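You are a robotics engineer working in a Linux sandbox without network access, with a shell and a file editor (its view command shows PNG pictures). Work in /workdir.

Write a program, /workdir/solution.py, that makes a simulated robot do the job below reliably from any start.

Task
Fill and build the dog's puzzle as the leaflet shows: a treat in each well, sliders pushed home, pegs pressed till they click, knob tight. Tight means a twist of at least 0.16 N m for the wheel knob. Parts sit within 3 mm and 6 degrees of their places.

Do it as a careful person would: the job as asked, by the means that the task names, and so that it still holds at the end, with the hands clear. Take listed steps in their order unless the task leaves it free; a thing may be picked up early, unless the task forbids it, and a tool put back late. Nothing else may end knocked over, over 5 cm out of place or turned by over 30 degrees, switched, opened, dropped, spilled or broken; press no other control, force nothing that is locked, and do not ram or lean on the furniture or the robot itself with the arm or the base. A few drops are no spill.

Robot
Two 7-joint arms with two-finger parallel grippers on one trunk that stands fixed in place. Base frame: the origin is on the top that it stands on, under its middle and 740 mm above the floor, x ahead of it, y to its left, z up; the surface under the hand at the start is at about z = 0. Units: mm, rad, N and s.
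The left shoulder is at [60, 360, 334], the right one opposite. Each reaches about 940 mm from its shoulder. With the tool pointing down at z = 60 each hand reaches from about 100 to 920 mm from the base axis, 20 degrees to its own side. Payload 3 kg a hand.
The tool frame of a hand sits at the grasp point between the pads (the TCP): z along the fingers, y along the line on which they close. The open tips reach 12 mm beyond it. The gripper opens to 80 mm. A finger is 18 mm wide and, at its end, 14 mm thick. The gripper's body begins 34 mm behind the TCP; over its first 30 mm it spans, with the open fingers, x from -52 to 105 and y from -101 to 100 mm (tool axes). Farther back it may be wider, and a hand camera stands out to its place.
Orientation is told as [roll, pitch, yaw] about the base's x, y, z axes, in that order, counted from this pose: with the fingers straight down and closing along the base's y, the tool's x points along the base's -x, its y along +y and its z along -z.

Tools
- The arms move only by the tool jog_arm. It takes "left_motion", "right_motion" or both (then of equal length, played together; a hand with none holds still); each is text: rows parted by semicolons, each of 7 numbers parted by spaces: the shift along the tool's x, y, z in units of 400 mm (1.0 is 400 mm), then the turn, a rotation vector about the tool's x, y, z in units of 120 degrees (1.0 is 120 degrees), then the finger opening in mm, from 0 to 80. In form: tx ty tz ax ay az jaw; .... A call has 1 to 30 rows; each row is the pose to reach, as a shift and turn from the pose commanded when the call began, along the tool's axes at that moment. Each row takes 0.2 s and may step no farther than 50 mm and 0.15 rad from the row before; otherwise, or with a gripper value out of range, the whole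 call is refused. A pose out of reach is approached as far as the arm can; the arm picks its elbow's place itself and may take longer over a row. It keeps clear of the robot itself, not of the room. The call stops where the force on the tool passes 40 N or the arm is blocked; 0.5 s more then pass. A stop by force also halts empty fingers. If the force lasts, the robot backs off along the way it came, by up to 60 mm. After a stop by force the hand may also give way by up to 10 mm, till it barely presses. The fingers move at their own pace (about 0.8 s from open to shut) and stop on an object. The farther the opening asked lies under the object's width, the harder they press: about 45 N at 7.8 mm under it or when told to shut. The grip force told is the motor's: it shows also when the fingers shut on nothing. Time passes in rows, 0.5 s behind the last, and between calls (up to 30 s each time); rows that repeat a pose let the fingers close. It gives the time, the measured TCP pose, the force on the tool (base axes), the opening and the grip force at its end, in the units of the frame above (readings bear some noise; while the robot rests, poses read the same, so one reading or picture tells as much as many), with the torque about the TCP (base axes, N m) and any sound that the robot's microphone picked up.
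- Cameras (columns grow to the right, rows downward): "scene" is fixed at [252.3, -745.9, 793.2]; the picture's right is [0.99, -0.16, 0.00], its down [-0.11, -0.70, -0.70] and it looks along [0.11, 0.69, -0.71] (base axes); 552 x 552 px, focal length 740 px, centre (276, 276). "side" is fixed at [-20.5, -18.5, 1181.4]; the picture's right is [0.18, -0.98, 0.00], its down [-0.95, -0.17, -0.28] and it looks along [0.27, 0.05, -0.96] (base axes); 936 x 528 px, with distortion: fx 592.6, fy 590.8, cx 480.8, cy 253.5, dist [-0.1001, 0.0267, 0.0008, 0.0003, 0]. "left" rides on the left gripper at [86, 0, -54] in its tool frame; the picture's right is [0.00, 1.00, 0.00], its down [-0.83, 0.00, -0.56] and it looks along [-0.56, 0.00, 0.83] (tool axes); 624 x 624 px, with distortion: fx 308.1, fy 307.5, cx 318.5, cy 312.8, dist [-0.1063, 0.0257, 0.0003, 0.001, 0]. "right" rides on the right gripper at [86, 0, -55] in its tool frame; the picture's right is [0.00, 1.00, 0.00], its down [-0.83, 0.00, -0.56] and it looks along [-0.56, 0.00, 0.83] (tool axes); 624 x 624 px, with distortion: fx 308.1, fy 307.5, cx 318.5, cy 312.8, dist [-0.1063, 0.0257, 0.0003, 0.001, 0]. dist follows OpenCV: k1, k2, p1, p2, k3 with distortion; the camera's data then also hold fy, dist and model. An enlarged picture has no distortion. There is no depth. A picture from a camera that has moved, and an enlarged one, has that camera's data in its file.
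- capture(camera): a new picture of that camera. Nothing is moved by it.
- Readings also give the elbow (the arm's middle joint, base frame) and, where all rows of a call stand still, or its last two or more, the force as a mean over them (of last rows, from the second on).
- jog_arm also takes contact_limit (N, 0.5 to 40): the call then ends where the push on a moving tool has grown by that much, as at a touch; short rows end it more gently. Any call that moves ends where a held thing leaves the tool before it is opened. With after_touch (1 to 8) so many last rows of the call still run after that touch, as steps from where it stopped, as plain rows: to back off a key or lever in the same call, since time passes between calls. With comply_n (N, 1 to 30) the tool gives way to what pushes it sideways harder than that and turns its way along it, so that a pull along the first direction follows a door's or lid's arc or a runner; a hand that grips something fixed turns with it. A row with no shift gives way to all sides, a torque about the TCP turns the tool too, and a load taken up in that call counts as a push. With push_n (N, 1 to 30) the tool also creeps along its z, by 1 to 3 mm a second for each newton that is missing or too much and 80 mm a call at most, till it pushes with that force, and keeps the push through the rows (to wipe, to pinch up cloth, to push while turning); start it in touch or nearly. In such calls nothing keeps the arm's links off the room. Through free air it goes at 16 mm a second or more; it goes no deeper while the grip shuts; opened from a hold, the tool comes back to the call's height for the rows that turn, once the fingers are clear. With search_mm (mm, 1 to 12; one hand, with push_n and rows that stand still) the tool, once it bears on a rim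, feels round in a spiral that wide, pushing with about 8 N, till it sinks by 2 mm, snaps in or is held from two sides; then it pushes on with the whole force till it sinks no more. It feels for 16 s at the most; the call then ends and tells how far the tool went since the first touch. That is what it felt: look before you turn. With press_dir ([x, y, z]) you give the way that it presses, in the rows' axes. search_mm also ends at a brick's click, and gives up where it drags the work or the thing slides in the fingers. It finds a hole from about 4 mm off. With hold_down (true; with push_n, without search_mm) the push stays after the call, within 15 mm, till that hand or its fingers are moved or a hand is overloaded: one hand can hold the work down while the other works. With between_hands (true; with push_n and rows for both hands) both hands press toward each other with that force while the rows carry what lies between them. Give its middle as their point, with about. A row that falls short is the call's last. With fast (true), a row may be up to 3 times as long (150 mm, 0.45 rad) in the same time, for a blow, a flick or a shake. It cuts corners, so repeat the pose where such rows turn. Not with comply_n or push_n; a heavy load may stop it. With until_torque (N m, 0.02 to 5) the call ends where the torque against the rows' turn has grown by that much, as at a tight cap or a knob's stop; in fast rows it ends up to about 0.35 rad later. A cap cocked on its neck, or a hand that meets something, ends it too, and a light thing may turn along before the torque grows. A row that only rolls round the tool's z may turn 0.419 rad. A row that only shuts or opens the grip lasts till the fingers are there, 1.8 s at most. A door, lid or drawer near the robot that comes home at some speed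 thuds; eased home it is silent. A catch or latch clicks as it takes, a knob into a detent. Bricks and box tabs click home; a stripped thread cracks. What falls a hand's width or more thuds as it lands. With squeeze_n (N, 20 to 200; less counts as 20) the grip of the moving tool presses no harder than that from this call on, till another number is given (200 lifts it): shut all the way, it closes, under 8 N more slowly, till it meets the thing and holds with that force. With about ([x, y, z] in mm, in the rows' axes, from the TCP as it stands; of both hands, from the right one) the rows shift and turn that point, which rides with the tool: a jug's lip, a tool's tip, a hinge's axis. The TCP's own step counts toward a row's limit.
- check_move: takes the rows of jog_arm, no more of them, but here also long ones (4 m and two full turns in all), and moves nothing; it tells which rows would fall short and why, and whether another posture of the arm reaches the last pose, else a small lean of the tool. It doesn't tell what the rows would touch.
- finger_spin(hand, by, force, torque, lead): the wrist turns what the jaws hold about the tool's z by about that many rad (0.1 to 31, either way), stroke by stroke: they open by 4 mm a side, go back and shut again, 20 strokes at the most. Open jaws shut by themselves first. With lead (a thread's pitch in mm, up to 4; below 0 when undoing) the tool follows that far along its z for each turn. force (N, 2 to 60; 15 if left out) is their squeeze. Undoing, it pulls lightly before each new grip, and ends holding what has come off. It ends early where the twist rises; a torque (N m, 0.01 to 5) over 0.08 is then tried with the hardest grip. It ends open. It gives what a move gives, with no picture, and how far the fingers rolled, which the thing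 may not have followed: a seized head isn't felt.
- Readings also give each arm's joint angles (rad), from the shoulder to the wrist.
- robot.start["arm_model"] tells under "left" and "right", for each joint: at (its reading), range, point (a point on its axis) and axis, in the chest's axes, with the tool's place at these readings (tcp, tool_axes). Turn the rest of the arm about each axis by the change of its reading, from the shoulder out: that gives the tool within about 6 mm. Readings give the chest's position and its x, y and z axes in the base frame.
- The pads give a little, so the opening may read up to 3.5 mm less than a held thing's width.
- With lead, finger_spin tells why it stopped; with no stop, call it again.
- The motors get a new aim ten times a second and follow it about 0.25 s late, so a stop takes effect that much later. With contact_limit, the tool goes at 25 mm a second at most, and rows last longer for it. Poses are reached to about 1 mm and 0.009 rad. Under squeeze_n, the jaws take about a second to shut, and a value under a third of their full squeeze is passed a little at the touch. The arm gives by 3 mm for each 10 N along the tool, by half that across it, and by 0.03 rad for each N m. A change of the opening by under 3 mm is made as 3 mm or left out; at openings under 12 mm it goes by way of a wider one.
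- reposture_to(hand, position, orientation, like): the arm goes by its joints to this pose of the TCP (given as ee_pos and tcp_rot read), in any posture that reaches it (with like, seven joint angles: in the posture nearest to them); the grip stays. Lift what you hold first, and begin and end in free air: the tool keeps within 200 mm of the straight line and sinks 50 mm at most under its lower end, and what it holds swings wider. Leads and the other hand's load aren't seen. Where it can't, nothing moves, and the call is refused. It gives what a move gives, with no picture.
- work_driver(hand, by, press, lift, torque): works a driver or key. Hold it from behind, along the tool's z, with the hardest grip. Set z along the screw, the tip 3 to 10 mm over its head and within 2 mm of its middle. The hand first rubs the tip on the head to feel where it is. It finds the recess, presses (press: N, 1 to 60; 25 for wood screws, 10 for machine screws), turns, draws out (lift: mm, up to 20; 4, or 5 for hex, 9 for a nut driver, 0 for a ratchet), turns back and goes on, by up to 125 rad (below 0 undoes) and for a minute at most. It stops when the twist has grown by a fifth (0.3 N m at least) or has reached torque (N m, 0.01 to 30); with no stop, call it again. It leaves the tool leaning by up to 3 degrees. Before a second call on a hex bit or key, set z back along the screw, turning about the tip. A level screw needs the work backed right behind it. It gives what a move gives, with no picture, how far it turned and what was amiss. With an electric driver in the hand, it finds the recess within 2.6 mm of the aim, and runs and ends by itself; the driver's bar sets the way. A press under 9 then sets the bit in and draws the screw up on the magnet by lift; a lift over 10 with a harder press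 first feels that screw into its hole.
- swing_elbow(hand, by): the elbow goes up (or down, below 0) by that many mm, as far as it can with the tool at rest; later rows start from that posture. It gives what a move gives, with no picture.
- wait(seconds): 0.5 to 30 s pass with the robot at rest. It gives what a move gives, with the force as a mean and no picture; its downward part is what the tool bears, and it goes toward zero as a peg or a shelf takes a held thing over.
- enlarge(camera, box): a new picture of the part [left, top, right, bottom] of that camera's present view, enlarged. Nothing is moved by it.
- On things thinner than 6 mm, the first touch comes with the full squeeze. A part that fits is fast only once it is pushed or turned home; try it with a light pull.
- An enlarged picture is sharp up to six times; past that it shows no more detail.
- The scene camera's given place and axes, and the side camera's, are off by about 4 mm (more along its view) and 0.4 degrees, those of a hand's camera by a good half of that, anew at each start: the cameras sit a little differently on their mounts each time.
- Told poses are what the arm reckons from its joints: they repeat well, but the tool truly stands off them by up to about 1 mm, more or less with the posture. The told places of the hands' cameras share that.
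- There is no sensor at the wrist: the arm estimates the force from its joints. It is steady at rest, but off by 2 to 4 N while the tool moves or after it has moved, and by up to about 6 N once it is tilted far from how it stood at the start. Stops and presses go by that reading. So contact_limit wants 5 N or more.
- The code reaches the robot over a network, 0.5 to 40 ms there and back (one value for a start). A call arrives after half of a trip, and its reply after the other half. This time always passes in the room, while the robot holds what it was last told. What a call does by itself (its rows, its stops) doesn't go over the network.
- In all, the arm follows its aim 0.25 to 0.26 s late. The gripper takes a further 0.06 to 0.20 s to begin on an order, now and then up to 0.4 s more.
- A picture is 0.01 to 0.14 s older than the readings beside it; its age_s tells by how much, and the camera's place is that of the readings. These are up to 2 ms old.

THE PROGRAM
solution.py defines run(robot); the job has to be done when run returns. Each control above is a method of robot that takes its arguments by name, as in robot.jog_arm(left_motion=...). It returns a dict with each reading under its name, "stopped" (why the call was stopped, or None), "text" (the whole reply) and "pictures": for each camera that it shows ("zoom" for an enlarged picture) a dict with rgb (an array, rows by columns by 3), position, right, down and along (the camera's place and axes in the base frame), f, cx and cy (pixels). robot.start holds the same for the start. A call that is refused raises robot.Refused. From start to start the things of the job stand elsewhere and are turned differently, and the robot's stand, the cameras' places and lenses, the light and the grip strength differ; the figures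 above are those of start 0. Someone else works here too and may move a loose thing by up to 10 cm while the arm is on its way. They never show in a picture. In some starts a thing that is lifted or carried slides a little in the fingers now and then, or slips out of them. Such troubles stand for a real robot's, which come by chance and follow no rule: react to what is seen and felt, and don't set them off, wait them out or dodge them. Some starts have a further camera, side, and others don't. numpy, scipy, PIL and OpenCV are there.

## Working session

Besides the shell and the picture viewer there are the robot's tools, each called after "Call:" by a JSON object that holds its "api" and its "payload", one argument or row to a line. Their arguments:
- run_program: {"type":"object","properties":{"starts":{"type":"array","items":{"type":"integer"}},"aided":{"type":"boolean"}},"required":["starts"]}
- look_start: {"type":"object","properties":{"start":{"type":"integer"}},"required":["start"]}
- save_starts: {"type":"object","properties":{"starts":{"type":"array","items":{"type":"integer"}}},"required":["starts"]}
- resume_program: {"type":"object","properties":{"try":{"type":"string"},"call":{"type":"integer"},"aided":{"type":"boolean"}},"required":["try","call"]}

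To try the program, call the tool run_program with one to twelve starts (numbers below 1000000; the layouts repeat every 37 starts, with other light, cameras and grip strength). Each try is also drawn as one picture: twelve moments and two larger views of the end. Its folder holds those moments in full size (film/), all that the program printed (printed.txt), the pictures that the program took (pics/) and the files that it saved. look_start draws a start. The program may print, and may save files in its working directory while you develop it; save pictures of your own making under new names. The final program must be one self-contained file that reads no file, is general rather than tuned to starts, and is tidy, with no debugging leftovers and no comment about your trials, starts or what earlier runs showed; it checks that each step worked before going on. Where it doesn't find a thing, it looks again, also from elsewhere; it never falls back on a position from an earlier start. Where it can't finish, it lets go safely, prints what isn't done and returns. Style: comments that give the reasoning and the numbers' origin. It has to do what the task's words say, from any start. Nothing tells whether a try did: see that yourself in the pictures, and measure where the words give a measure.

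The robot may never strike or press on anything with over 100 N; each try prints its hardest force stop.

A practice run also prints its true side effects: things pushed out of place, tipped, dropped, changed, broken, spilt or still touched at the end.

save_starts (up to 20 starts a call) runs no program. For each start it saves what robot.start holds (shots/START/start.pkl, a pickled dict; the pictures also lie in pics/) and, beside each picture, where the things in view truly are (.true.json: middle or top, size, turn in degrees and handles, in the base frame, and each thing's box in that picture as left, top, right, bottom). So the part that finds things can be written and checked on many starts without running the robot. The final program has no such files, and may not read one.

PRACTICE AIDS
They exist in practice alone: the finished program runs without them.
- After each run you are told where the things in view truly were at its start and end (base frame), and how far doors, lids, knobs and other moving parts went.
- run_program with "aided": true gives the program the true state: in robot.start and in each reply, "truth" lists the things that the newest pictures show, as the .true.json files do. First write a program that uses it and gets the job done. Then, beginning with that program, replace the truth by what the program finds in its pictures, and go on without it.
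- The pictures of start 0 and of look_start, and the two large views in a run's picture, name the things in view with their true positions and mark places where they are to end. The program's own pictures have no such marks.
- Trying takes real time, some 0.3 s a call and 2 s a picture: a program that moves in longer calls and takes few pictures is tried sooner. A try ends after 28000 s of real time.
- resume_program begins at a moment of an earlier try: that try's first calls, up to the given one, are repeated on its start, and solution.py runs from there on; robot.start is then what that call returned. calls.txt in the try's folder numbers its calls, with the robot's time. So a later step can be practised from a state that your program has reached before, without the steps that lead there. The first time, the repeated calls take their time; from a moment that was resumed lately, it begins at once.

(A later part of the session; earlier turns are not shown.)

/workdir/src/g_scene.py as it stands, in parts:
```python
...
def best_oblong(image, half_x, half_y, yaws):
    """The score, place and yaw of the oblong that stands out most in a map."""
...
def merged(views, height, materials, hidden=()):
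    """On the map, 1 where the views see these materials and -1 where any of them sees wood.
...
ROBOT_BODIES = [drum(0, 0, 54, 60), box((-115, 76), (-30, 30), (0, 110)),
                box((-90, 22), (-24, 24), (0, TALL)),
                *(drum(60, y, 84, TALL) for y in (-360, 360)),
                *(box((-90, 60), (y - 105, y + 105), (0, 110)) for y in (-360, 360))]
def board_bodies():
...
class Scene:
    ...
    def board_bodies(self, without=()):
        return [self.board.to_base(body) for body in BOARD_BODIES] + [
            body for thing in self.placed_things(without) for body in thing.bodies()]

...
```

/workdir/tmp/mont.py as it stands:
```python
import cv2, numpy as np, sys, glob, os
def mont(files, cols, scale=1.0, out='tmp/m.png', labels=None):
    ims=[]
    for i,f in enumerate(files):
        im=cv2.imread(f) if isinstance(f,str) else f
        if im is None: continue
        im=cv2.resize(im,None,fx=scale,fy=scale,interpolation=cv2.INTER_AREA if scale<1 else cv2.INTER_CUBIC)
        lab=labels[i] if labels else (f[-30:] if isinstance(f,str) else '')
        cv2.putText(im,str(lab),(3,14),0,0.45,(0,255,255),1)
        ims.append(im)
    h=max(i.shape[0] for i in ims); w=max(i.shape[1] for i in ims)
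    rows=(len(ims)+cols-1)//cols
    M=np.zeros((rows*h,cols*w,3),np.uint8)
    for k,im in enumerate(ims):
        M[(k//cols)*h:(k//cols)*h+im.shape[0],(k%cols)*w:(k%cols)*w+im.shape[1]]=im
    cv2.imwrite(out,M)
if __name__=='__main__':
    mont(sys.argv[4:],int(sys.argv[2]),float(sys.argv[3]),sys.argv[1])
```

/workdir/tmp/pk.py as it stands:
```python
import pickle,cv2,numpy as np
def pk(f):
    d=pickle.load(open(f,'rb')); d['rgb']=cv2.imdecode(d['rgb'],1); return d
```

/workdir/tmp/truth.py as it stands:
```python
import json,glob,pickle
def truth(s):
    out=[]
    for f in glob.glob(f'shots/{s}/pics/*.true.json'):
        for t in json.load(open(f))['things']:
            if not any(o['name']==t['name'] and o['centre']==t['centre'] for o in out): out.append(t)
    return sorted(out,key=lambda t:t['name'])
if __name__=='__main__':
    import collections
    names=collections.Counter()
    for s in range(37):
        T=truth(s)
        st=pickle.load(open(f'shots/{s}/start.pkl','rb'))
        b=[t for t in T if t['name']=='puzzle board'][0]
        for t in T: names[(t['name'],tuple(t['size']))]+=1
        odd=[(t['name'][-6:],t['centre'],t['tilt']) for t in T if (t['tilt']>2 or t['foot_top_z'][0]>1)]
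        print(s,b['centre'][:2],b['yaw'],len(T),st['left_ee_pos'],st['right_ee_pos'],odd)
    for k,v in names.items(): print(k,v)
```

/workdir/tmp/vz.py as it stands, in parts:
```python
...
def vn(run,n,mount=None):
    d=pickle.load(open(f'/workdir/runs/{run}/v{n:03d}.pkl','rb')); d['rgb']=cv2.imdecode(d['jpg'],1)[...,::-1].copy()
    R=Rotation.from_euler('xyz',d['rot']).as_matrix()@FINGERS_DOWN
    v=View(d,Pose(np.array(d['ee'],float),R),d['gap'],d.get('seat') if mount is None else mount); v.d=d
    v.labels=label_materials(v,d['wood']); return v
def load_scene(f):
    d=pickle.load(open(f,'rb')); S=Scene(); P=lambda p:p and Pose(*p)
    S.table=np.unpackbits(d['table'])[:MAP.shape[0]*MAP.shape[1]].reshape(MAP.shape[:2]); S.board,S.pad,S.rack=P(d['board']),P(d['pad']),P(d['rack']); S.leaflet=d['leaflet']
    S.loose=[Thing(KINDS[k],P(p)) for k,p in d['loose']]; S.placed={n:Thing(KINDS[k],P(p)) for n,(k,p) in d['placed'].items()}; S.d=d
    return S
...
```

View /workdir/tmp/o.png

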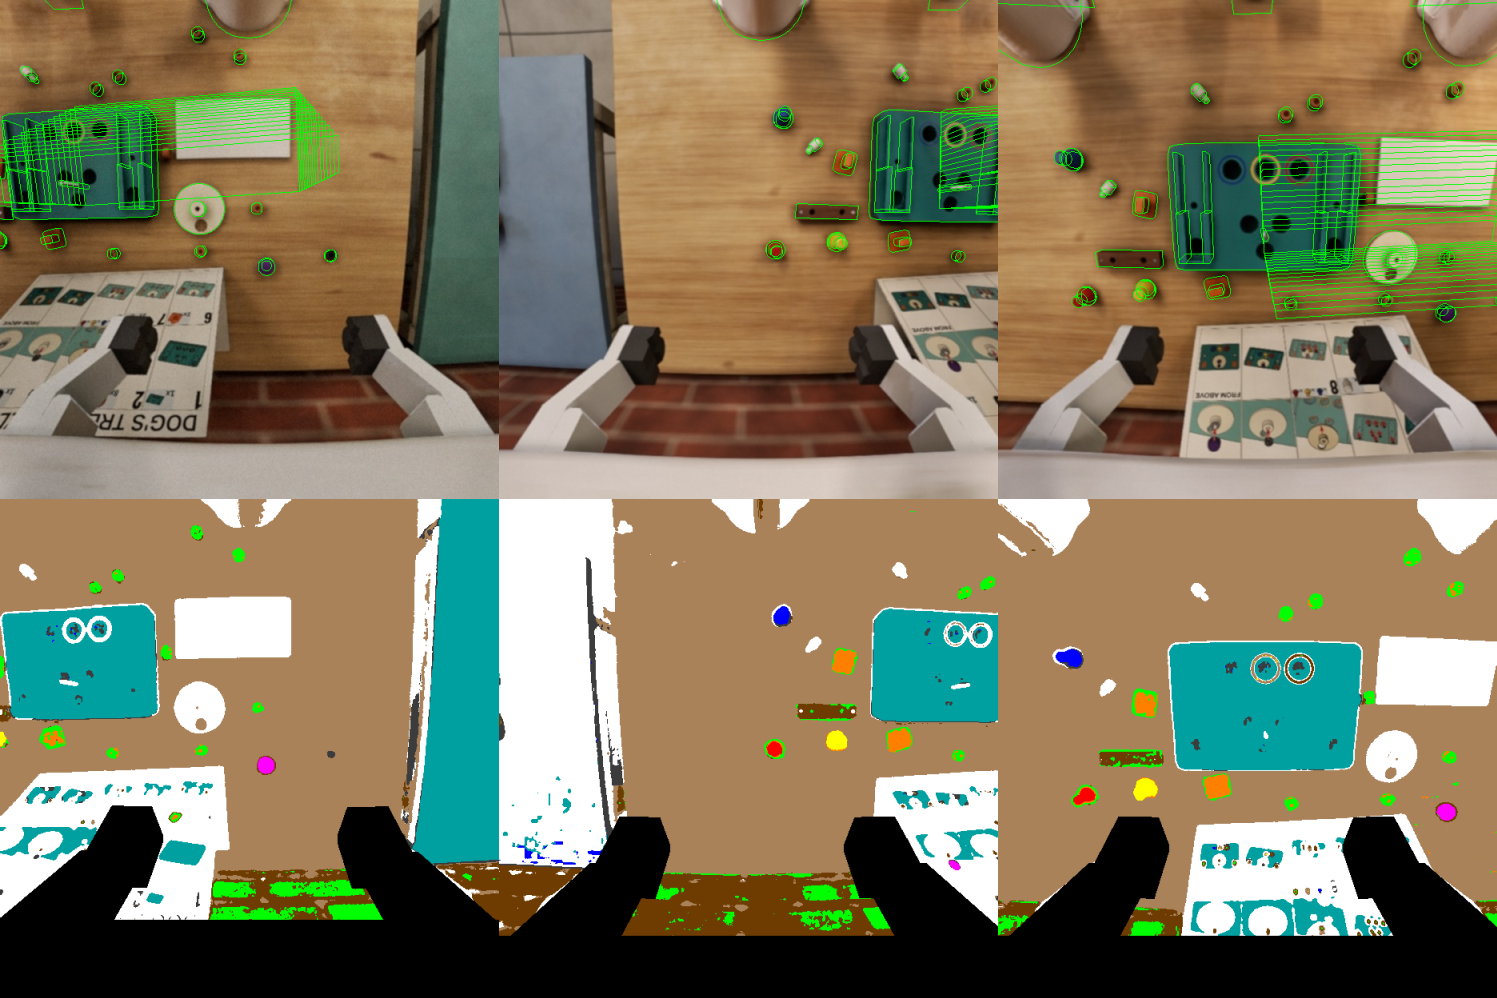

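```bash
cd /workdir/tmp; cat > k10.py <<'EOF'
from vz import *
ims=[]
for s in (0,17,24,32):
    run=f'023_start{s}'; S=load_scene(f'/workdir/runs/{run}/scene.pkl'); V=[vn(run,n) for n in (1,2,3)]
    card=merged(V,0,("pale","teal"),ROBOT_BODIES+S.board_bodies())
    print(best_oblong(card*S.table,60,210,np.radians(np.arange(-30,31,3))))
    im=np.dstack([(card+1)*127,(card*S.table+1)*127,(card*S.table+1)*127]).astype(np.uint8)[::-1,::-1].copy(); ims.append(im)
mont(ims,2,1.2,'o.png')
EOF
python3 k10.py
```

```text
(np.float32(1.140549), array([327., 234.,   0.]), np.float64(0.05235987755982989))
(np.float32(1.2491788), array([657., -57.,   0.]), np.float64(0.10471975511965978))
(np.float32(1.2080162), array([690.,  15.,   0.]), np.float64(0.0))
(np.float32(1.2224585), array([684.,  18.,   0.]), np.float64(-0.05235987755982989))
```

View /workdir/tmp/o.png

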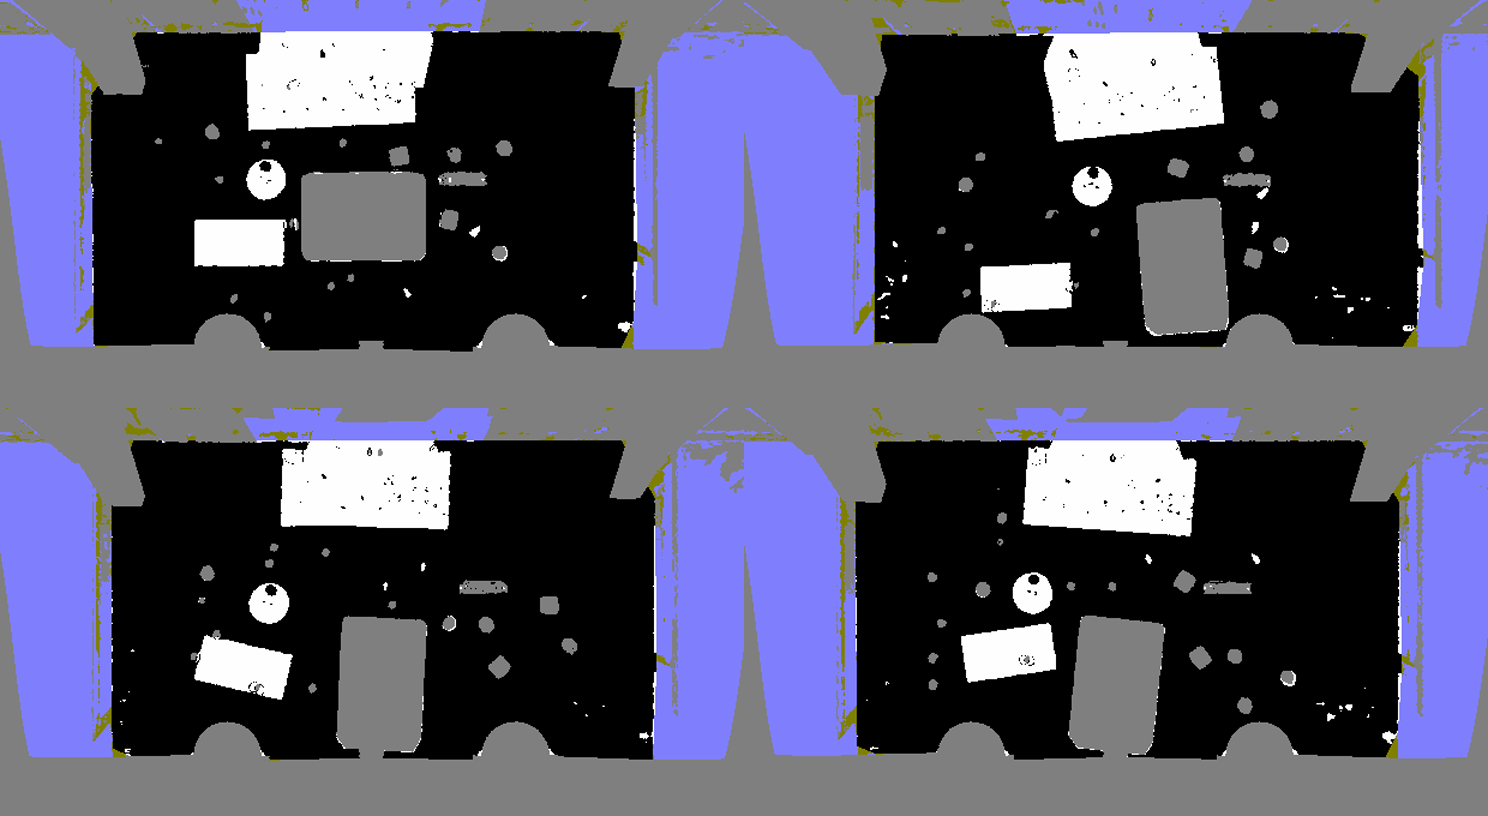

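```bash
cd /workdir; wc -l src/*; cat src/a_head.py src/g_scene.py
```

```text
    84 src/a_head.py
   262 src/b_motion.py
   135 src/c_shapes.py
   273 src/d_view.py
    69 src/e_colour.py
   198 src/f_find.py
   231 src/g_scene.py
   385 src/h_plan.py
   373 src/i_worker.py
   355 src/j_job.py
  2365 total
"""Fills and builds the dog's treat puzzle in the order of its leaflet.

Units are mm, rad, N and s. Things are found with the two hand cameras only, since the fixed
cameras stand too far off for fits of a millimetre and the side camera may be missing.
"""
import contextlib
import math
import re
from dataclasses import dataclass, replace

import cv2
import numpy as np
from scipy import ndimage
from scipy.spatial.transform import Rotation

UP = np.array([0.0, 0.0, 1.0])


class Trouble(Exception):
    """A step did not go as planned; the caller looks again and tries anew."""


class Misfit(Trouble):
    """A hand holds its load in a way that won't do; it has to be set down and taken again."""


# ---------------------------------------------------------------------------------------------
# Small geometry
# ---------------------------------------------------------------------------------------------

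FINGERS_DOWN = np.diag([-1.0, 1.0, -1.0])  # the tool's axes at roll = pitch = yaw = 0


def turn(rotvec):
    return Rotation.from_rotvec(rotvec).as_matrix()


def rotvec_of(matrix):
    return Rotation.from_matrix(matrix).as_rotvec()


def angle_between(axes, other):
    return np.linalg.norm(rotvec_of(axes.T @ other))


def turn_z(angle):
    c, s = math.cos(angle), math.sin(angle)
    return np.array([[c, -s, 0.0], [s, c, 0.0], [0.0, 0.0, 1.0]])


def attitude(yaw, lean=0.0):
    """Tool axes with the closing line level. A lean above 0 raises the camera's side."""
    c, s = math.cos(lean), math.sin(lean)
    return turn_z(yaw) @ np.array([[c, 0.0, s], [0.0, 1.0, 0.0], [-s, 0.0, c]]) @ FINGERS_DOWN


def yaw_and_lean(axes):
    yaw = math.atan2(-axes[0, 1], axes[1, 1])
    along = turn_z(-yaw) @ axes[:, 2]
    return yaw, math.atan2(-along[0], -along[2])


def wrap(angle, period=2 * math.pi):
    return (angle + period / 2) % period - period / 2


def unit(vector):
    return np.asarray(vector, float) / np.linalg.norm(vector)


def level(angle):
    """The level direction at this angle from the base's x."""
    return np.array([math.cos(angle), math.sin(angle), 0.0])


def heading(vector):
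    return math.atan2(vector[1], vector[0])


def apart(a, b):
    """Distance as seen from above."""
    return math.hypot(a[0] - b[0], a[1] - b[1])


# ---------------------------------------------------------------------------------------------
# The table, seen from above
# ---------------------------------------------------------------------------------------------

CELL = 3.0
CORNER = np.array([-90.0, -930.0])  # the maps cover all that the arms can reach
MAP = np.stack(np.broadcast_arrays(np.arange(CORNER[0], 930, CELL)[:, None],
                                   np.arange(CORNER[1], 930, CELL), 0.0), -1)


def from_above(view, height, hidden=()):
    """A view's materials on the map, as if all lay at this height; 0 where it doesn't see."""
    labels = view.labels.copy()
    for body in hidden:
        view.cover(labels, body, 0)
    points = MAP + height * UP
    labels = cv2.remap(labels, view.project(points).astype(np.float32), None, cv2.INTER_NEAREST)
    away = points - view.camera.middle
    return labels * (np.hypot(away[..., 0], away[..., 1]) < -2 * away[..., 2])  # up to 63 degrees


def stencil(half_x, half_y=None, yaw=0.0):
    """A filter for a disc or an oblong: the mean inside, less that in a 12 mm rim round it."""
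    count = math.ceil((math.hypot(half_x, half_y or 0) + 15) / CELL)
    x, y = np.mgrid[-count:count + 1, -count:count + 1] * CELL
    if half_y is None:
        outside = np.hypot(x, y) - half_x
    else:
        c, s = math.cos(yaw), math.sin(yaw)
        outside = np.maximum(abs(c * x + s * y) - half_x, abs(c * y - s * x) - half_y)
    inner, rim = outside <= 0, (outside > 3) & (outside <= 15)
    return (inner / inner.sum() - rim / rim.sum()).astype(np.float32)


def best_oblong(image, half_x, half_y, yaws):
    """The score, place and yaw of the oblong that stands out most in a map."""
    best = (-1.0, None, None)
    for yaw in yaws:
        scores = cv2.filter2D(image.astype(np.float32), -1, stencil(half_x, half_y, yaw),
                              borderType=cv2.BORDER_CONSTANT)
        cell = np.unravel_index(scores.argmax(), scores.shape)
        if scores[cell] > best[0]:
            best = (scores[cell], MAP[cell], yaw)
    return best


def merged(views, height, materials, hidden=()):
    """On the map, 1 where the views see these materials and -1 where any of them sees wood.

    Wood wins, since a tall thing hides a different stretch of it from each viewpoint.
    """
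    maps = np.array([from_above(view, height, hidden) for view in views])
    return np.where(made_of(maps, "wood").any(0), -1, made_of(maps, *materials).any(0))


def drum(x, y, radius, top):
    return np.vstack([circle(x, y, z, radius)[0] for z in (0, top)])


TALL = 250.0  # whatever reaches this height counts as endless
# The robot's own parts that stand on the table: the mast's foot, plate and pole, and each
# arm's column with its base plate.
ROBOT_BODIES = [drum(0, 0, 54, 60), box((-115, 76), (-30, 30), (0, 110)),
                box((-90, 22), (-24, 24), (0, TALL)),
                *(drum(60, y, 84, TALL) for y in (-360, 360)),
                *(box((-90, 60), (y - 105, y + 105), (0, 110)) for y in (-360, 360))]


def board_bodies():
    bodies = [BOARD.hull, drum(*POST, 4.5, POST_TOP)]
    for x in CHANNELS:
        bodies.append(box((x - 26, x + 26), (84, 89), (0, 40.6)))
        for side in (-1, 1):
            bodies += [box((x + side * 20.6, x + side * 26), (-91, 5), (0, 37.5)),
                       box((x + side * 15.3, x + side * 26), (4, 89), (0, 40.6))]
    return bodies


BOARD_BODIES = board_bodies()


class Scene:
    """What is known of the things on the table."""

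    def __init__(self):
        self.table = None  # on the map
        self.board = None  # a Pose with its origin on the table top
        self.pad = self.rack = None
        self.leaflet = []
        self.loose = []
        self.placed = {}  # the name of a place -> the Thing there, in the board's frame

    def placed_things(self, without=()):
        return [thing.carried_by(self.board) for thing in self.placed.values()
                if thing not in without]

    def board_bodies(self, without=()):
        return [self.board.to_base(body) for body in BOARD_BODIES] + [
            body for thing in self.placed_things(without) for body in thing.bodies()]

    def bodies(self, without=()):
        flats = [pose.to_base(box(*zip(shape.hull.min(0), shape.hull.max(0))))
                 for pose, shape in ((self.pad, PAD), (self.rack, RACK)) if pose]
        return ROBOT_BODIES + self.leaflet + flats + self.board_bodies(without) + [
            body for thing in self.loose if thing not in without for body in thing.bodies()]

    def higher_than(self, height):
        """What stands on the board, from this height up: it may hide what lies lower."""
        return [np.maximum(body, [-np.inf, -np.inf, max(height, BOARD_TOP)])
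                for body in self.board_bodies()[1:] if body[:, 2].max() > height + 1]

    def missing(self, kind):
        known = self.loose + list(self.placed.values())
        return kind.count - sum(thing.kind is kind for thing in known)

    def twin(self, thing):
        """Whether a thing that is already known takes up the same room."""
        return any(np.linalg.norm(other.pose.middle - thing.pose.middle) < 12
                   for other in self.loose + self.placed_things() if other.kind is thing.kind)

    def floors(self, place):
        """The heights that a thing may rest on here, the likeliest first."""
        def over(pose, shape):
            return pose and (abs(pose.to_own(place)[:2]) < shape.hull.max(0)[:2]).all()

        if over(self.board, BOARD):
            # The top itself; the rails and the wheel's disc; a cone's well; the wheel's hub.
            return [BOARD_TOP, BOARD_TOP + 6, BOARD_TOP - 7, BOARD_TOP + WHEEL.height]
        if over(self.rack, RACK):
            return [RACK.height, 8.7, 0.0]
        discs = [thing.foot + 5.3 for thing in self.loose
                 if thing.kind.shape is WHEEL and apart(thing.pose.middle, place) < WHEEL.radius]
        # The pad and the collar, on which a treat may sit, are both about 8.7 mm thick.
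        return discs + ([8.7, 0.0] if over(self.pad, PAD) else [0.0, 8.7])

    def find_table(self, views):
        """The table is the convex hull of the largest stretch of wood."""
        wood = (merged(views, 0, ()) < 0).astype(np.uint8)
        wood = cv2.morphologyEx(wood, cv2.MORPH_OPEN, np.ones((15, 15), np.uint8))
        stretches = cv2.findContours(wood, cv2.RETR_EXTERNAL, cv2.CHAIN_APPROX_SIMPLE)[0]
        large = [stretch for stretch in stretches if cv2.contourArea(stretch) * CELL ** 2 > 4e4]
        if not large:
            raise Trouble("the table is not seen")
        self.table = cv2.fillConvexPoly(np.zeros_like(wood), cv2.convexHull(np.vstack(large)), 1)

    def fit_board(self, views, board, covers=()):
        """The board's pose and score, fitted with all that stands on it masked out."""
        covers = [*covers, *(board.to_base(body) for thing in self.placed.values()
                             for body in thing.bodies() if thing.kind.name != "treat")]
        return fit_board(views, board, covers)

    def find_board(self, views, covers=()):
        """Looks for the board anywhere; its wells and rails tell which way round it lies."""
        teal = merged(views, BOARD_TOP, ("teal",), covers) * self.table
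        strength, place, yaw = best_oblong(teal, 155, 105, np.radians(np.arange(0, 180, 5)))
        board, score = max((self.fit_board(views, Pose(place, turn_z(yaw + flip)), covers)
                            for flip in (0, math.pi)), key=lambda fitted: fitted[1])
        if strength < 0.6 or score < 0.3:
            raise Trouble("the board is not seen")
        self.board = board

    def find_leaflet(self, views):
        """The leaflet is a card of 420 by 297 mm that leans back at 55 degrees."""
        card = merged(views, 0, ("pale", "teal"), ROBOT_BODIES + self.board_bodies())
        strength, place, yaw = best_oblong(card * self.table, 60, 210,
                                           np.radians(np.arange(-30, 31, 3)))
        foot = Pose(place - 60 * level(yaw), turn_z(yaw))
        self.leaflet = [foot.to_base(box((x - 8, 190), (-220, 220), (0, (x + 10) * 1.43)))
                        for x in range(0, 170, 10)] if strength > 0.8 else []

    def find_flat(self, views, shape, material):
        hidden = ROBOT_BODIES + self.leaflet + self.board_bodies()
        image = merged(views, shape.height, (material,), hidden) * self.table
        strength, place, yaw = best_oblong(image, *shape.hull.max(0)[:2],
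                                           np.radians(np.arange(0, 180, 6)))
        start = Pose(place + shape.height / 2 * UP, turn_z(yaw))
        return fit(views, shape, start, LEVEL_FREEDOM, (8, 3))[0] if strength > 1.0 else None

    def find_fixtures(self, views):
        """The leaflet, the pad and the pegs' rack take no part, but are in the hands' way."""
        self.find_leaflet(views)
        self.pad = self.find_flat(views, PAD, "pale") or self.pad
        self.rack = self.find_flat(views, RACK, "rack") or self.rack

    def sightings(self, view, kind, on_board):
        """Places where a view shows a patch like this kind's, the clearest first."""
        hidden = ROBOT_BODIES + self.leaflet
        for thing in self.loose + self.placed_things():
            # The wheel and the collar are flat, so that another part may sit on them.
            if thing.kind.shape not in (WHEEL, COLLAR) or thing.kind.materials == kind.materials:
                hidden += thing.bodies()
        if not on_board:
            hidden += self.board_bodies()
        if self.pad and "pale" in kind.materials:
            hidden.append(self.pad.to_base(PAD.hull))
        height = kind.shape.height / 2
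        materials = kind.materials if kind.name == "slider" else kind.materials[:1]  # it shines
        image = made_of(from_above(view, height, hidden), *materials)
        scores = cv2.filter2D(image.astype(np.float32), -1, stencil(kind.shape.radius))
        scores *= cv2.erode(self.table, np.ones((9, 9), np.uint8))
        places = []
        while scores.max() > (0.2 if kind.name == "collar" else 0.35):  # the collar is a ring
            row, column = np.unravel_index(scores.argmax(), scores.shape)
            cv2.circle(scores, (int(column), int(row)), int(1.6 * kind.shape.radius / CELL), 0, -1)
            pixel = view.project(MAP[row, column] + height * UP)
            places.append(view.on_level(pixel, height + self.floors(MAP[row, column])[0])[0])
        return places

    def shows_treat(self, view, place):
        """Whether a well holds a treat. A ring of 6 mm lies on its top, wherever it sits."""
        ring = circle(*place.home[:2], WELL_FLOOR + TREAT.height, 6)[0]
        return share(view, self.board.to_base(ring), *SHADED_TREAT) > 0.5

    def note_fallen_treats(self, view):
        """A treat that slips from the fingers over a well may land in it."""
        for place in PLACES:
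            if (place.kind.shape is TREAT and place.name not in self.placed
                    and self.missing(place.kind) > 0 and self.shows_treat(view, place)):
                self.placed[place.name] = place.thing(place.home)

    def forget_gone(self, view):
        """Drops the things in whose place the view shows the bare table or pad."""
        for thing in list(self.loose):
            if view.shows(thing.pose.to_base(thing.kind.shape.hull[::8])) > 0.9:
                labels = view.labels[thing.outline(view) > 0]
                bare = ("wood",) if "pale" in thing.kind.materials else ("wood", "pale")
                own = made_of(labels, *thing.kind.materials)
                if len(labels) > 50 and made_of(labels, *bare).mean() > 0.7 and own.mean() < 0.1:
                    self.loose.remove(thing)
```

```bash
cd /workdir; cat tmp/k10.py; cat tmp/vz.py; cat dev/wrap.py; cat tmp/lg.sh
```

```text
from vz import *
ims=[]
for s in (0,17,24,32):
    run=f'023_start{s}'; S=load_scene(f'/workdir/runs/{run}/scene.pkl'); V=[vn(run,n) for n in (1,2,3)]
    card=merged(V,0,("pale","teal"),ROBOT_BODIES+S.board_bodies())
    print(best_oblong(card*S.table,60,210,np.radians(np.arange(-30,31,3))))
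    im=np.dstack([(card+1)*127,(card*S.table+1)*127,(card*S.table+1)*127]).astype(np.uint8)[::-1,::-1].copy(); ims.append(im)
mont(ims,2,1.2,'o.png')
import sys,pickle,glob,time,json
sys.path.insert(0,'/workdir/tmp')
import os
exec(''.join(open(f).read() for f in sorted(glob.glob('/workdir/src/[a-j]_*.py'))))
from pk import pk
from mont import mont
from truth import truth
def vpk(f,mount=None):
    d=pk(f); R=Rotation.from_euler('xyz',d['rot']).as_matrix()@FINGERS_DOWN
    v=View(d,Pose(np.array(d['ee'],float),R),d.get('gap',80),mount); v.d=d; return v
def vpng(f,wide=None,gap=80,mount=None):
    def ld(f):
        c=json.load(open(f[:-4]+'.json')); c['rgb']=cv2.imread(f)[:,:,::-1].copy(); return c
    c=ld(f); w=ld(wide) if wide else c
    A=np.array([w[k] for k in('right','down','along')]).T
    C=np.array([[0,1,0],[-0.8272,0,-0.562],[-0.562,0,0.8272]]).T
    R=Rotation.from_matrix(A@C.T).as_matrix()
    return View(c,Pose(np.array(w['position'])-R@[86,0,-54.5],R),gap,mount)
def overlay(v,items,crop=None,size=620,mask=True):
    im=v.rgb[:,:,::-1].copy()
    if mask:
        cs,_=cv2.findContours(v.free,cv2.RETR_LIST,cv2.CHAIN_APPROX_NONE); cv2.drawContours(im,cs,-1,(255,128,0),1)
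    x0=y0=0; w=im.shape[0]
    if crop:
        uv=np.vstack([v.project(p.to_base(s.hull)) for s,p in items]); c=(uv.max(0)+uv.min(0))/2; w=int(max((uv.max(0)-uv.min(0)).max()*crop,20)); x0,y0=(c-w/2).astype(int)
    k=size/w
    im=cv2.warpAffine(im,np.array([[k,0,-k*x0],[0,k,-k*y0]]),(size,size),flags=cv2.INTER_CUBIC)
    for s,p in items:
        own,t=s.edges(p.to_own(v.camera.middle)); o=np.ones(len(own)); uv=(v.project(p.to_base(own))-[x0,y0])*k
        for (a,b),oo in zip(uv,o):
            if abs(a)<5000 and abs(b)<5000: cv2.circle(im,(int(a*16),int(b*16)),14,(0,255,0) if oo else (255,255,0),-1,cv2.LINE_AA,4)
    return im
X,Y,Z=np.eye(3)
SETS=[('010',7),('010',11),('010',17),('010',19),('011',2),('011',9),('011',20),('011',24)]
def vstart(s,cam):
    st=pickle.load(open(f'/workdir/shots/{s}/start.pkl','rb'))
    R=Rotation.from_euler('xyz',st[cam+'_tcp_rot']).as_matrix()@FINGERS_DOWN
    return View(st['pictures'][cam],Pose(np.array(st[cam+'_ee_pos'],float),R),80)
def allviews(starts=True):
    mounts=pickle.load(open('/workdir/tmp/mounts.pkl','rb'))
    for run,s in SETS:
        for H in 'LR':
            for n in('s%s0','s%s1','c%s0','c%s1','c%s2'): yield s,n%H,vpk(f'/workdir/runs/{run}_start{s}/{n%H}.pkl',mounts[s,H])
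    if starts:
        for s in list(range(37))+[37,74,111]:
            for cam in('left','right'): yield s,cam,vstart(s,cam)
PAL=np.array([(0,0,0),(90,130,170),(0,255,0),(0,60,110),(0,128,255),(0,0,255),(0,255,255),(255,0,0),(255,0,255),(160,160,0),(60,60,60),(255,255,255)],np.uint8)
def vn(run,n,mount=None):
    d=pickle.load(open(f'/workdir/runs/{run}/v{n:03d}.pkl','rb')); d['rgb']=cv2.imdecode(d['jpg'],1)[...,::-1].copy()
    R=Rotation.from_euler('xyz',d['rot']).as_matrix()@FINGERS_DOWN
    v=View(d,Pose(np.array(d['ee'],float),R),d['gap'],d.get('seat') if mount is None else mount); v.d=d
    v.labels=label_materials(v,d['wood']); return v
def load_scene(f):
    d=pickle.load(open(f,'rb')); S=Scene(); P=lambda p:p and Pose(*p)
    S.table=np.unpackbits(d['table'])[:MAP.shape[0]*MAP.shape[1]].reshape(MAP.shape[:2]); S.board,S.pad,S.rack=P(d['board']),P(d['pad']),P(d['rack']); S.leaflet=d['leaflet']
    S.loose=[Thing(KINDS[k],P(p)) for k,p in d['loose']]; S.placed={n:Thing(KINDS[k],P(p)) for n,(k,p) in d['placed'].items()}; S.d=d
    return S
def draw_scene(v,S):
    im=v.rgb[...,::-1].copy()
    for b in S.bodies():
        px=np.clip(v.project(b),-3000,3000).astype(np.int32); cv2.polylines(im,[cv2.convexHull(px)],True,(0,255,0),1)
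    return im
def top(S,views,c=None,half=None,k=1.0,extra=()):
    x0,x1,y0,y1=(-90,850,-750,850) if c is None else (c[0]-half,c[0]+half,c[1]-half,c[1]+half)
    G=np.stack(np.broadcast_arrays(np.arange(x1,x0,-1/k)[:,None],np.arange(y1,y0,-1/k),5.0),-1)
    im=np.zeros(G.shape[:2]+(3,),np.uint8); best=np.full(G.shape[:2],1e9)
    for v in views:
        px=v.project(G).astype(np.float32); ok=cv2.remap(v.free,px,None,cv2.INTER_NEAREST)>0; a=G-v.camera.middle; d=np.hypot(a[...,0],a[...,1])/-a[...,2]
        ok&=(d<best)&(d<2); im[ok]=cv2.remap(v.rgb,px,None,cv2.INTER_LINEAR)[ok][:,::-1]; best[ok]=d[ok]
    f=lambda b:(np.c_[y1-b[:,1],x1-b[:,0]]*k).astype(np.int32)
    for b in S.bodies():
        if not any(b is l for l in S.leaflet[1:]): cv2.polylines(im,[cv2.convexHull(f(b))],True,(0,255,0),1)
    for b in extra:
        for p in f(b): cv2.circle(im,tuple(map(int,p)),1,(0,0,255),-1)
    return im
def wides(run,maxn=60,zmin=300):
    out=[]
    for n in range(1,maxn):
        f=f'/workdir/runs/{run}/v{n:03d}.pkl'
        if os.path.exists(f):
            d=pickle.load(open(f,'rb'))
            if d['f']<330 and d['ee'][2]>zmin: out.append(vn(run,n))
    return out


# ======================= development wrapper =======================
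import sys, pickle, time, traceback
_N=[0]; _K={}
def _t(): return _K['link'].readings['clock']
def _r(x,n=1): return np.round(np.asarray(x,float),n).tolist()
def _ps(p): return f"{_r(p.middle)} yaw {math.degrees(p.yaw):.1f} tilt {math.degrees(p.tilt):.0f} dir {math.degrees(heading(p.axes[:,2])):.0f}"
def _tool(p):
    y,l=yaw_and_lean(p.axes); return f"{_r(p.middle)} yaw {math.degrees(y):.0f} lean {math.degrees(l):.0f}"
def _log(*a): print(f"[{_t():6.1f}]",*[(_ps(x) if isinstance(x,Pose) else round(float(x),2) if isinstance(x,(float,np.floating)) else _r(x) if isinstance(x,np.ndarray) else _short(x) if isinstance(x,str) else x) for x in a])
def _short(t):
    return ' | '.join(l for l in t.split('\n') if not l.startswith(('left_','right_','chest','clock')) and 'joints allow' not in l)[:300]
def _truth(name,near):
    key={'treat':'treat','wheel':'window wheel'}.get(name,name)
    T=sorted([t for t in _K['link'].readings.get('truth') or [] if key in t['name']],key=lambda t:apart(t['centre'],near))[:1]
    return [(t['centre'],t['yaw'],t['tilt']) for t in T]
_li=Link.__init__
def _linit(s,robot): _li(s,robot); _K['link']=s
Link.__init__=_linit
_lc=Link.call
def _lcall(s,tool,**a):
    r=_lc(s,tool,**a); _K['calls']=_K.get('calls',0)+1
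    if tool not in('capture','enlarge'):
        t=_short(r['text']); t=' | '.join(p for p in t.split(' | ') if not p.startswith('stops so far'))
        h=a.get('hand') or ('left' if 'left_motion' in a else 'right')
        if t or tool!='jog_arm': _log('      call',tool,h,{k:v for k,v in a.items() if 'motion' not in k and k not in('like','hand')},t,'at',r[h+'_ee_pos'],'F',r[h+'_contact_force'],'q3',r[h+'_joint angles'][2])
    return r
Link.call=_lcall
_hd=Hand.developed
def _dev(s,p):
    v=_hd(s,p); _N[0]+=1; v.n=_N[0]
    if SAVE:
        d={k:x for k,x in p.items() if k!='rgb'}; L=s.link.readings
        d.update(ee=L[s.name+'_ee_pos'],rot=L[s.name+'_tcp_rot'],gap=s.gap,seat=s.seat,wood=s.wood,hand=s.name,jpg=cv2.imencode('.jpg',p['rgb'][...,::-1],[1,95])[1])
        pickle.dump(d,open(f'v{_N[0]:03d}.pkl','wb'))
    return v
Hand.developed=_dev
_loc=locate
def locate(view,kind,guess,floors,least,known=None):
    t0=time.process_time(); t=_loc(view,kind,guess,floors,least,known)
    _log('   locate',f'v{view.n}',kind.name,np.asarray(guess),'->',*((t.pose,_ft([view],kind.shape,t.pose,shifts(0.01*X_AXIS),())[1],overlap(t.outline(view),patch_near(view,kind,guess)),_truth(kind.name,t.pose.middle)) if t else (None,)),f'{time.process_time()-t0:.1f}s')
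    _K.setdefault('loc',[]).append((view.n,kind.name,np.asarray(guess),floors,(known.middle,known.axes) if known else None,(t.pose.middle,t.pose.axes) if t else None))
    pickle.dump(_K['loc'],open('loc.pkl','wb'))
    return t
_fb=Scene.fit_board
def _fitb(s,views,board,covers=()):
    b,sc=_fb(s,views,board,covers); _log('   board',[v.n for v in views],b.middle[:2],math.degrees(b.yaw),'score',sc,'moved',(b.middle-board.middle)[:2],_truth('board',b.middle)); return b,sc
Scene.fit_board=_fitb
_ft=fit
def fit(*a,**k):
    r=_ft(*a,**k); _K['score']=r[1]; _K['pose']=r[0]; _K.setdefault('scores',[]).append(round(r[1],2)); return r
def _wrap(cls,name,before=None,after=None):
    f=getattr(cls,name)
    def g(s,*a,**k):
        x=before(s,*a,**k) if before else None
        r=f(s,*a,**k)
        if after: after(s,r,x,*a,**k)
        return r
    setattr(cls,name,g)
_wrap(Worker,'see_load',lambda s,h,v:(_K.update(scores=[]),h.load.pose)[1],lambda s,r,x,h,v:_log('   load',f'v{_N[0]}',h.load.pose.middle,'change',h.load.pose.middle-x.middle,np.degrees(rotvec_of(h.load.pose.axes@x.axes.T)),'score',_K['scores'],'base',h.carried.pose,_truth(h.load.kind.name,h.position)))
_wrap(Worker,'approach',None,lambda s,r,x,st,*a:_log('  approach',st.hand.name,_tool(st.tool),'hover',st.hover,'cost',st.cost,'ok' if r else 'REFUSED','q',_r(st.hand.joints)))
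_wrap(Worker,'lower',None,lambda s,r,x,st,c:_log('  lower',st.hand.name,'err',st.hand.position-st.tool.middle,'F',st.hand.read('contact_force')))
_wrap(Arm,'untwist',lambda s:_log('  untwist',s.name,_r(s.joints)),lambda s,r,x:_log('  untwisted',_r(s.joints)))
_wrap(Worker,'search',lambda s,k,thorough:_log('  search',k.name,thorough))
_wrap(Worker,'set_down',lambda s,*a:_log('  set_down'))
_wrap(Worker,'grip',None,lambda s,r,x,p,t:_log('  grip',t.kind.name,'gap',p.grip.hand.gap,'load',p.grip.hand.load.pose.middle,'' if p.square else 'RESCUE'))
_cs=camera_seat
def camera_seat(v):
    r=_cs(v); _log('seat',r,_K['score']); return r
_wrap(Job,'fill',lambda s,p,a:_log('====',p.name,'attempt',a,'call',_K.get('calls')))
_pl=Planner.plan
def _plan(s,thing,goal,direct_only=False):
    t0=time.process_time(); r=_pl(s,thing,goal,direct_only)
    if not direct_only: _log('  plan',thing.kind.name,thing.pose,'->',r and (round(r.cost,2),r.grip.hand.name,r.stop and (_r(r.stop.foot),r.stop.tilt,r.stop.heading)),f'{time.process_time()-t0:.1f}s')
    return r
Planner.plan=_plan
def _insp(s,r,x,place,h,v,c):
    nm=place.kind.name; B=s.scene.board
    _log('  inspect',f'v{v.n}',place.name,'->',r,*((_K['score'],_K['pose'].seen_from(B)) if nm!='treat' else ()),[(_r(B.to_own(np.array(t[0]))),round(t[1]-math.degrees(B.yaw),1),t[2]) for t in _truth(nm,B.to_base(place.home))])
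_wrap(Job,'inspect',None,_insp)
def _dump(s,name='scene.pkl'):
    S=s.scene; P=lambda p:p and (p.middle,p.axes)
    pickle.dump(dict(table=np.packbits(S.table),board=P(S.board),pad=P(S.pad),rack=P(S.rack),leaflet=S.leaflet,loose=[(t.kind.name,P(t.pose)) for t in S.loose],placed={k:(t.kind.name,P(t.pose)) for k,t in S.placed.items()},seats=[h.seat for h in s.hands],woods=[h.wood for h in s.hands]),open(name,'wb'))
_wrap(Worker,'get_bearings',None,lambda s,r,x,*a:(_dump(s),_log('missing',{k.name:s.scene.missing(k) for k in KINDS.values() if s.scene.missing(k)})))
_wrap(Job,'fill',lambda s,p,a:_dump(s,f"scene_{p.name.replace(' ','_')}.pkl"))
_run=run
def run(robot):
    out=sys.stdout; sys.stdout=open('log.txt','w',buffering=1)
    try: MAIN(robot)
    except Exception: traceback.print_exc(file=sys.stdout); traceback.print_exc(file=out)
    _log('end')
    sys.stdout=out
    print(''.join(l for l in open('log.txt') if not l.startswith('['))[-1200:],'t',_t())
SAVE=True; MAIN=_run
#!/bin/bash
# lg.sh run from-pattern to-pattern [width]
sed -n "/$2/,/$3/p" /workdir/runs/$1/log.txt | sed 's/  */ /g; s/\.0\b//g; s/, /,/g; s/ yaw 0 tilt 0 dir 0//; s/\[ /[/' | sed "s/np.float64//g; s/\(\.[0-9][0-9]\)[0-9]\{5,\}/\1/g" | cut -c1-${4:-190}
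```

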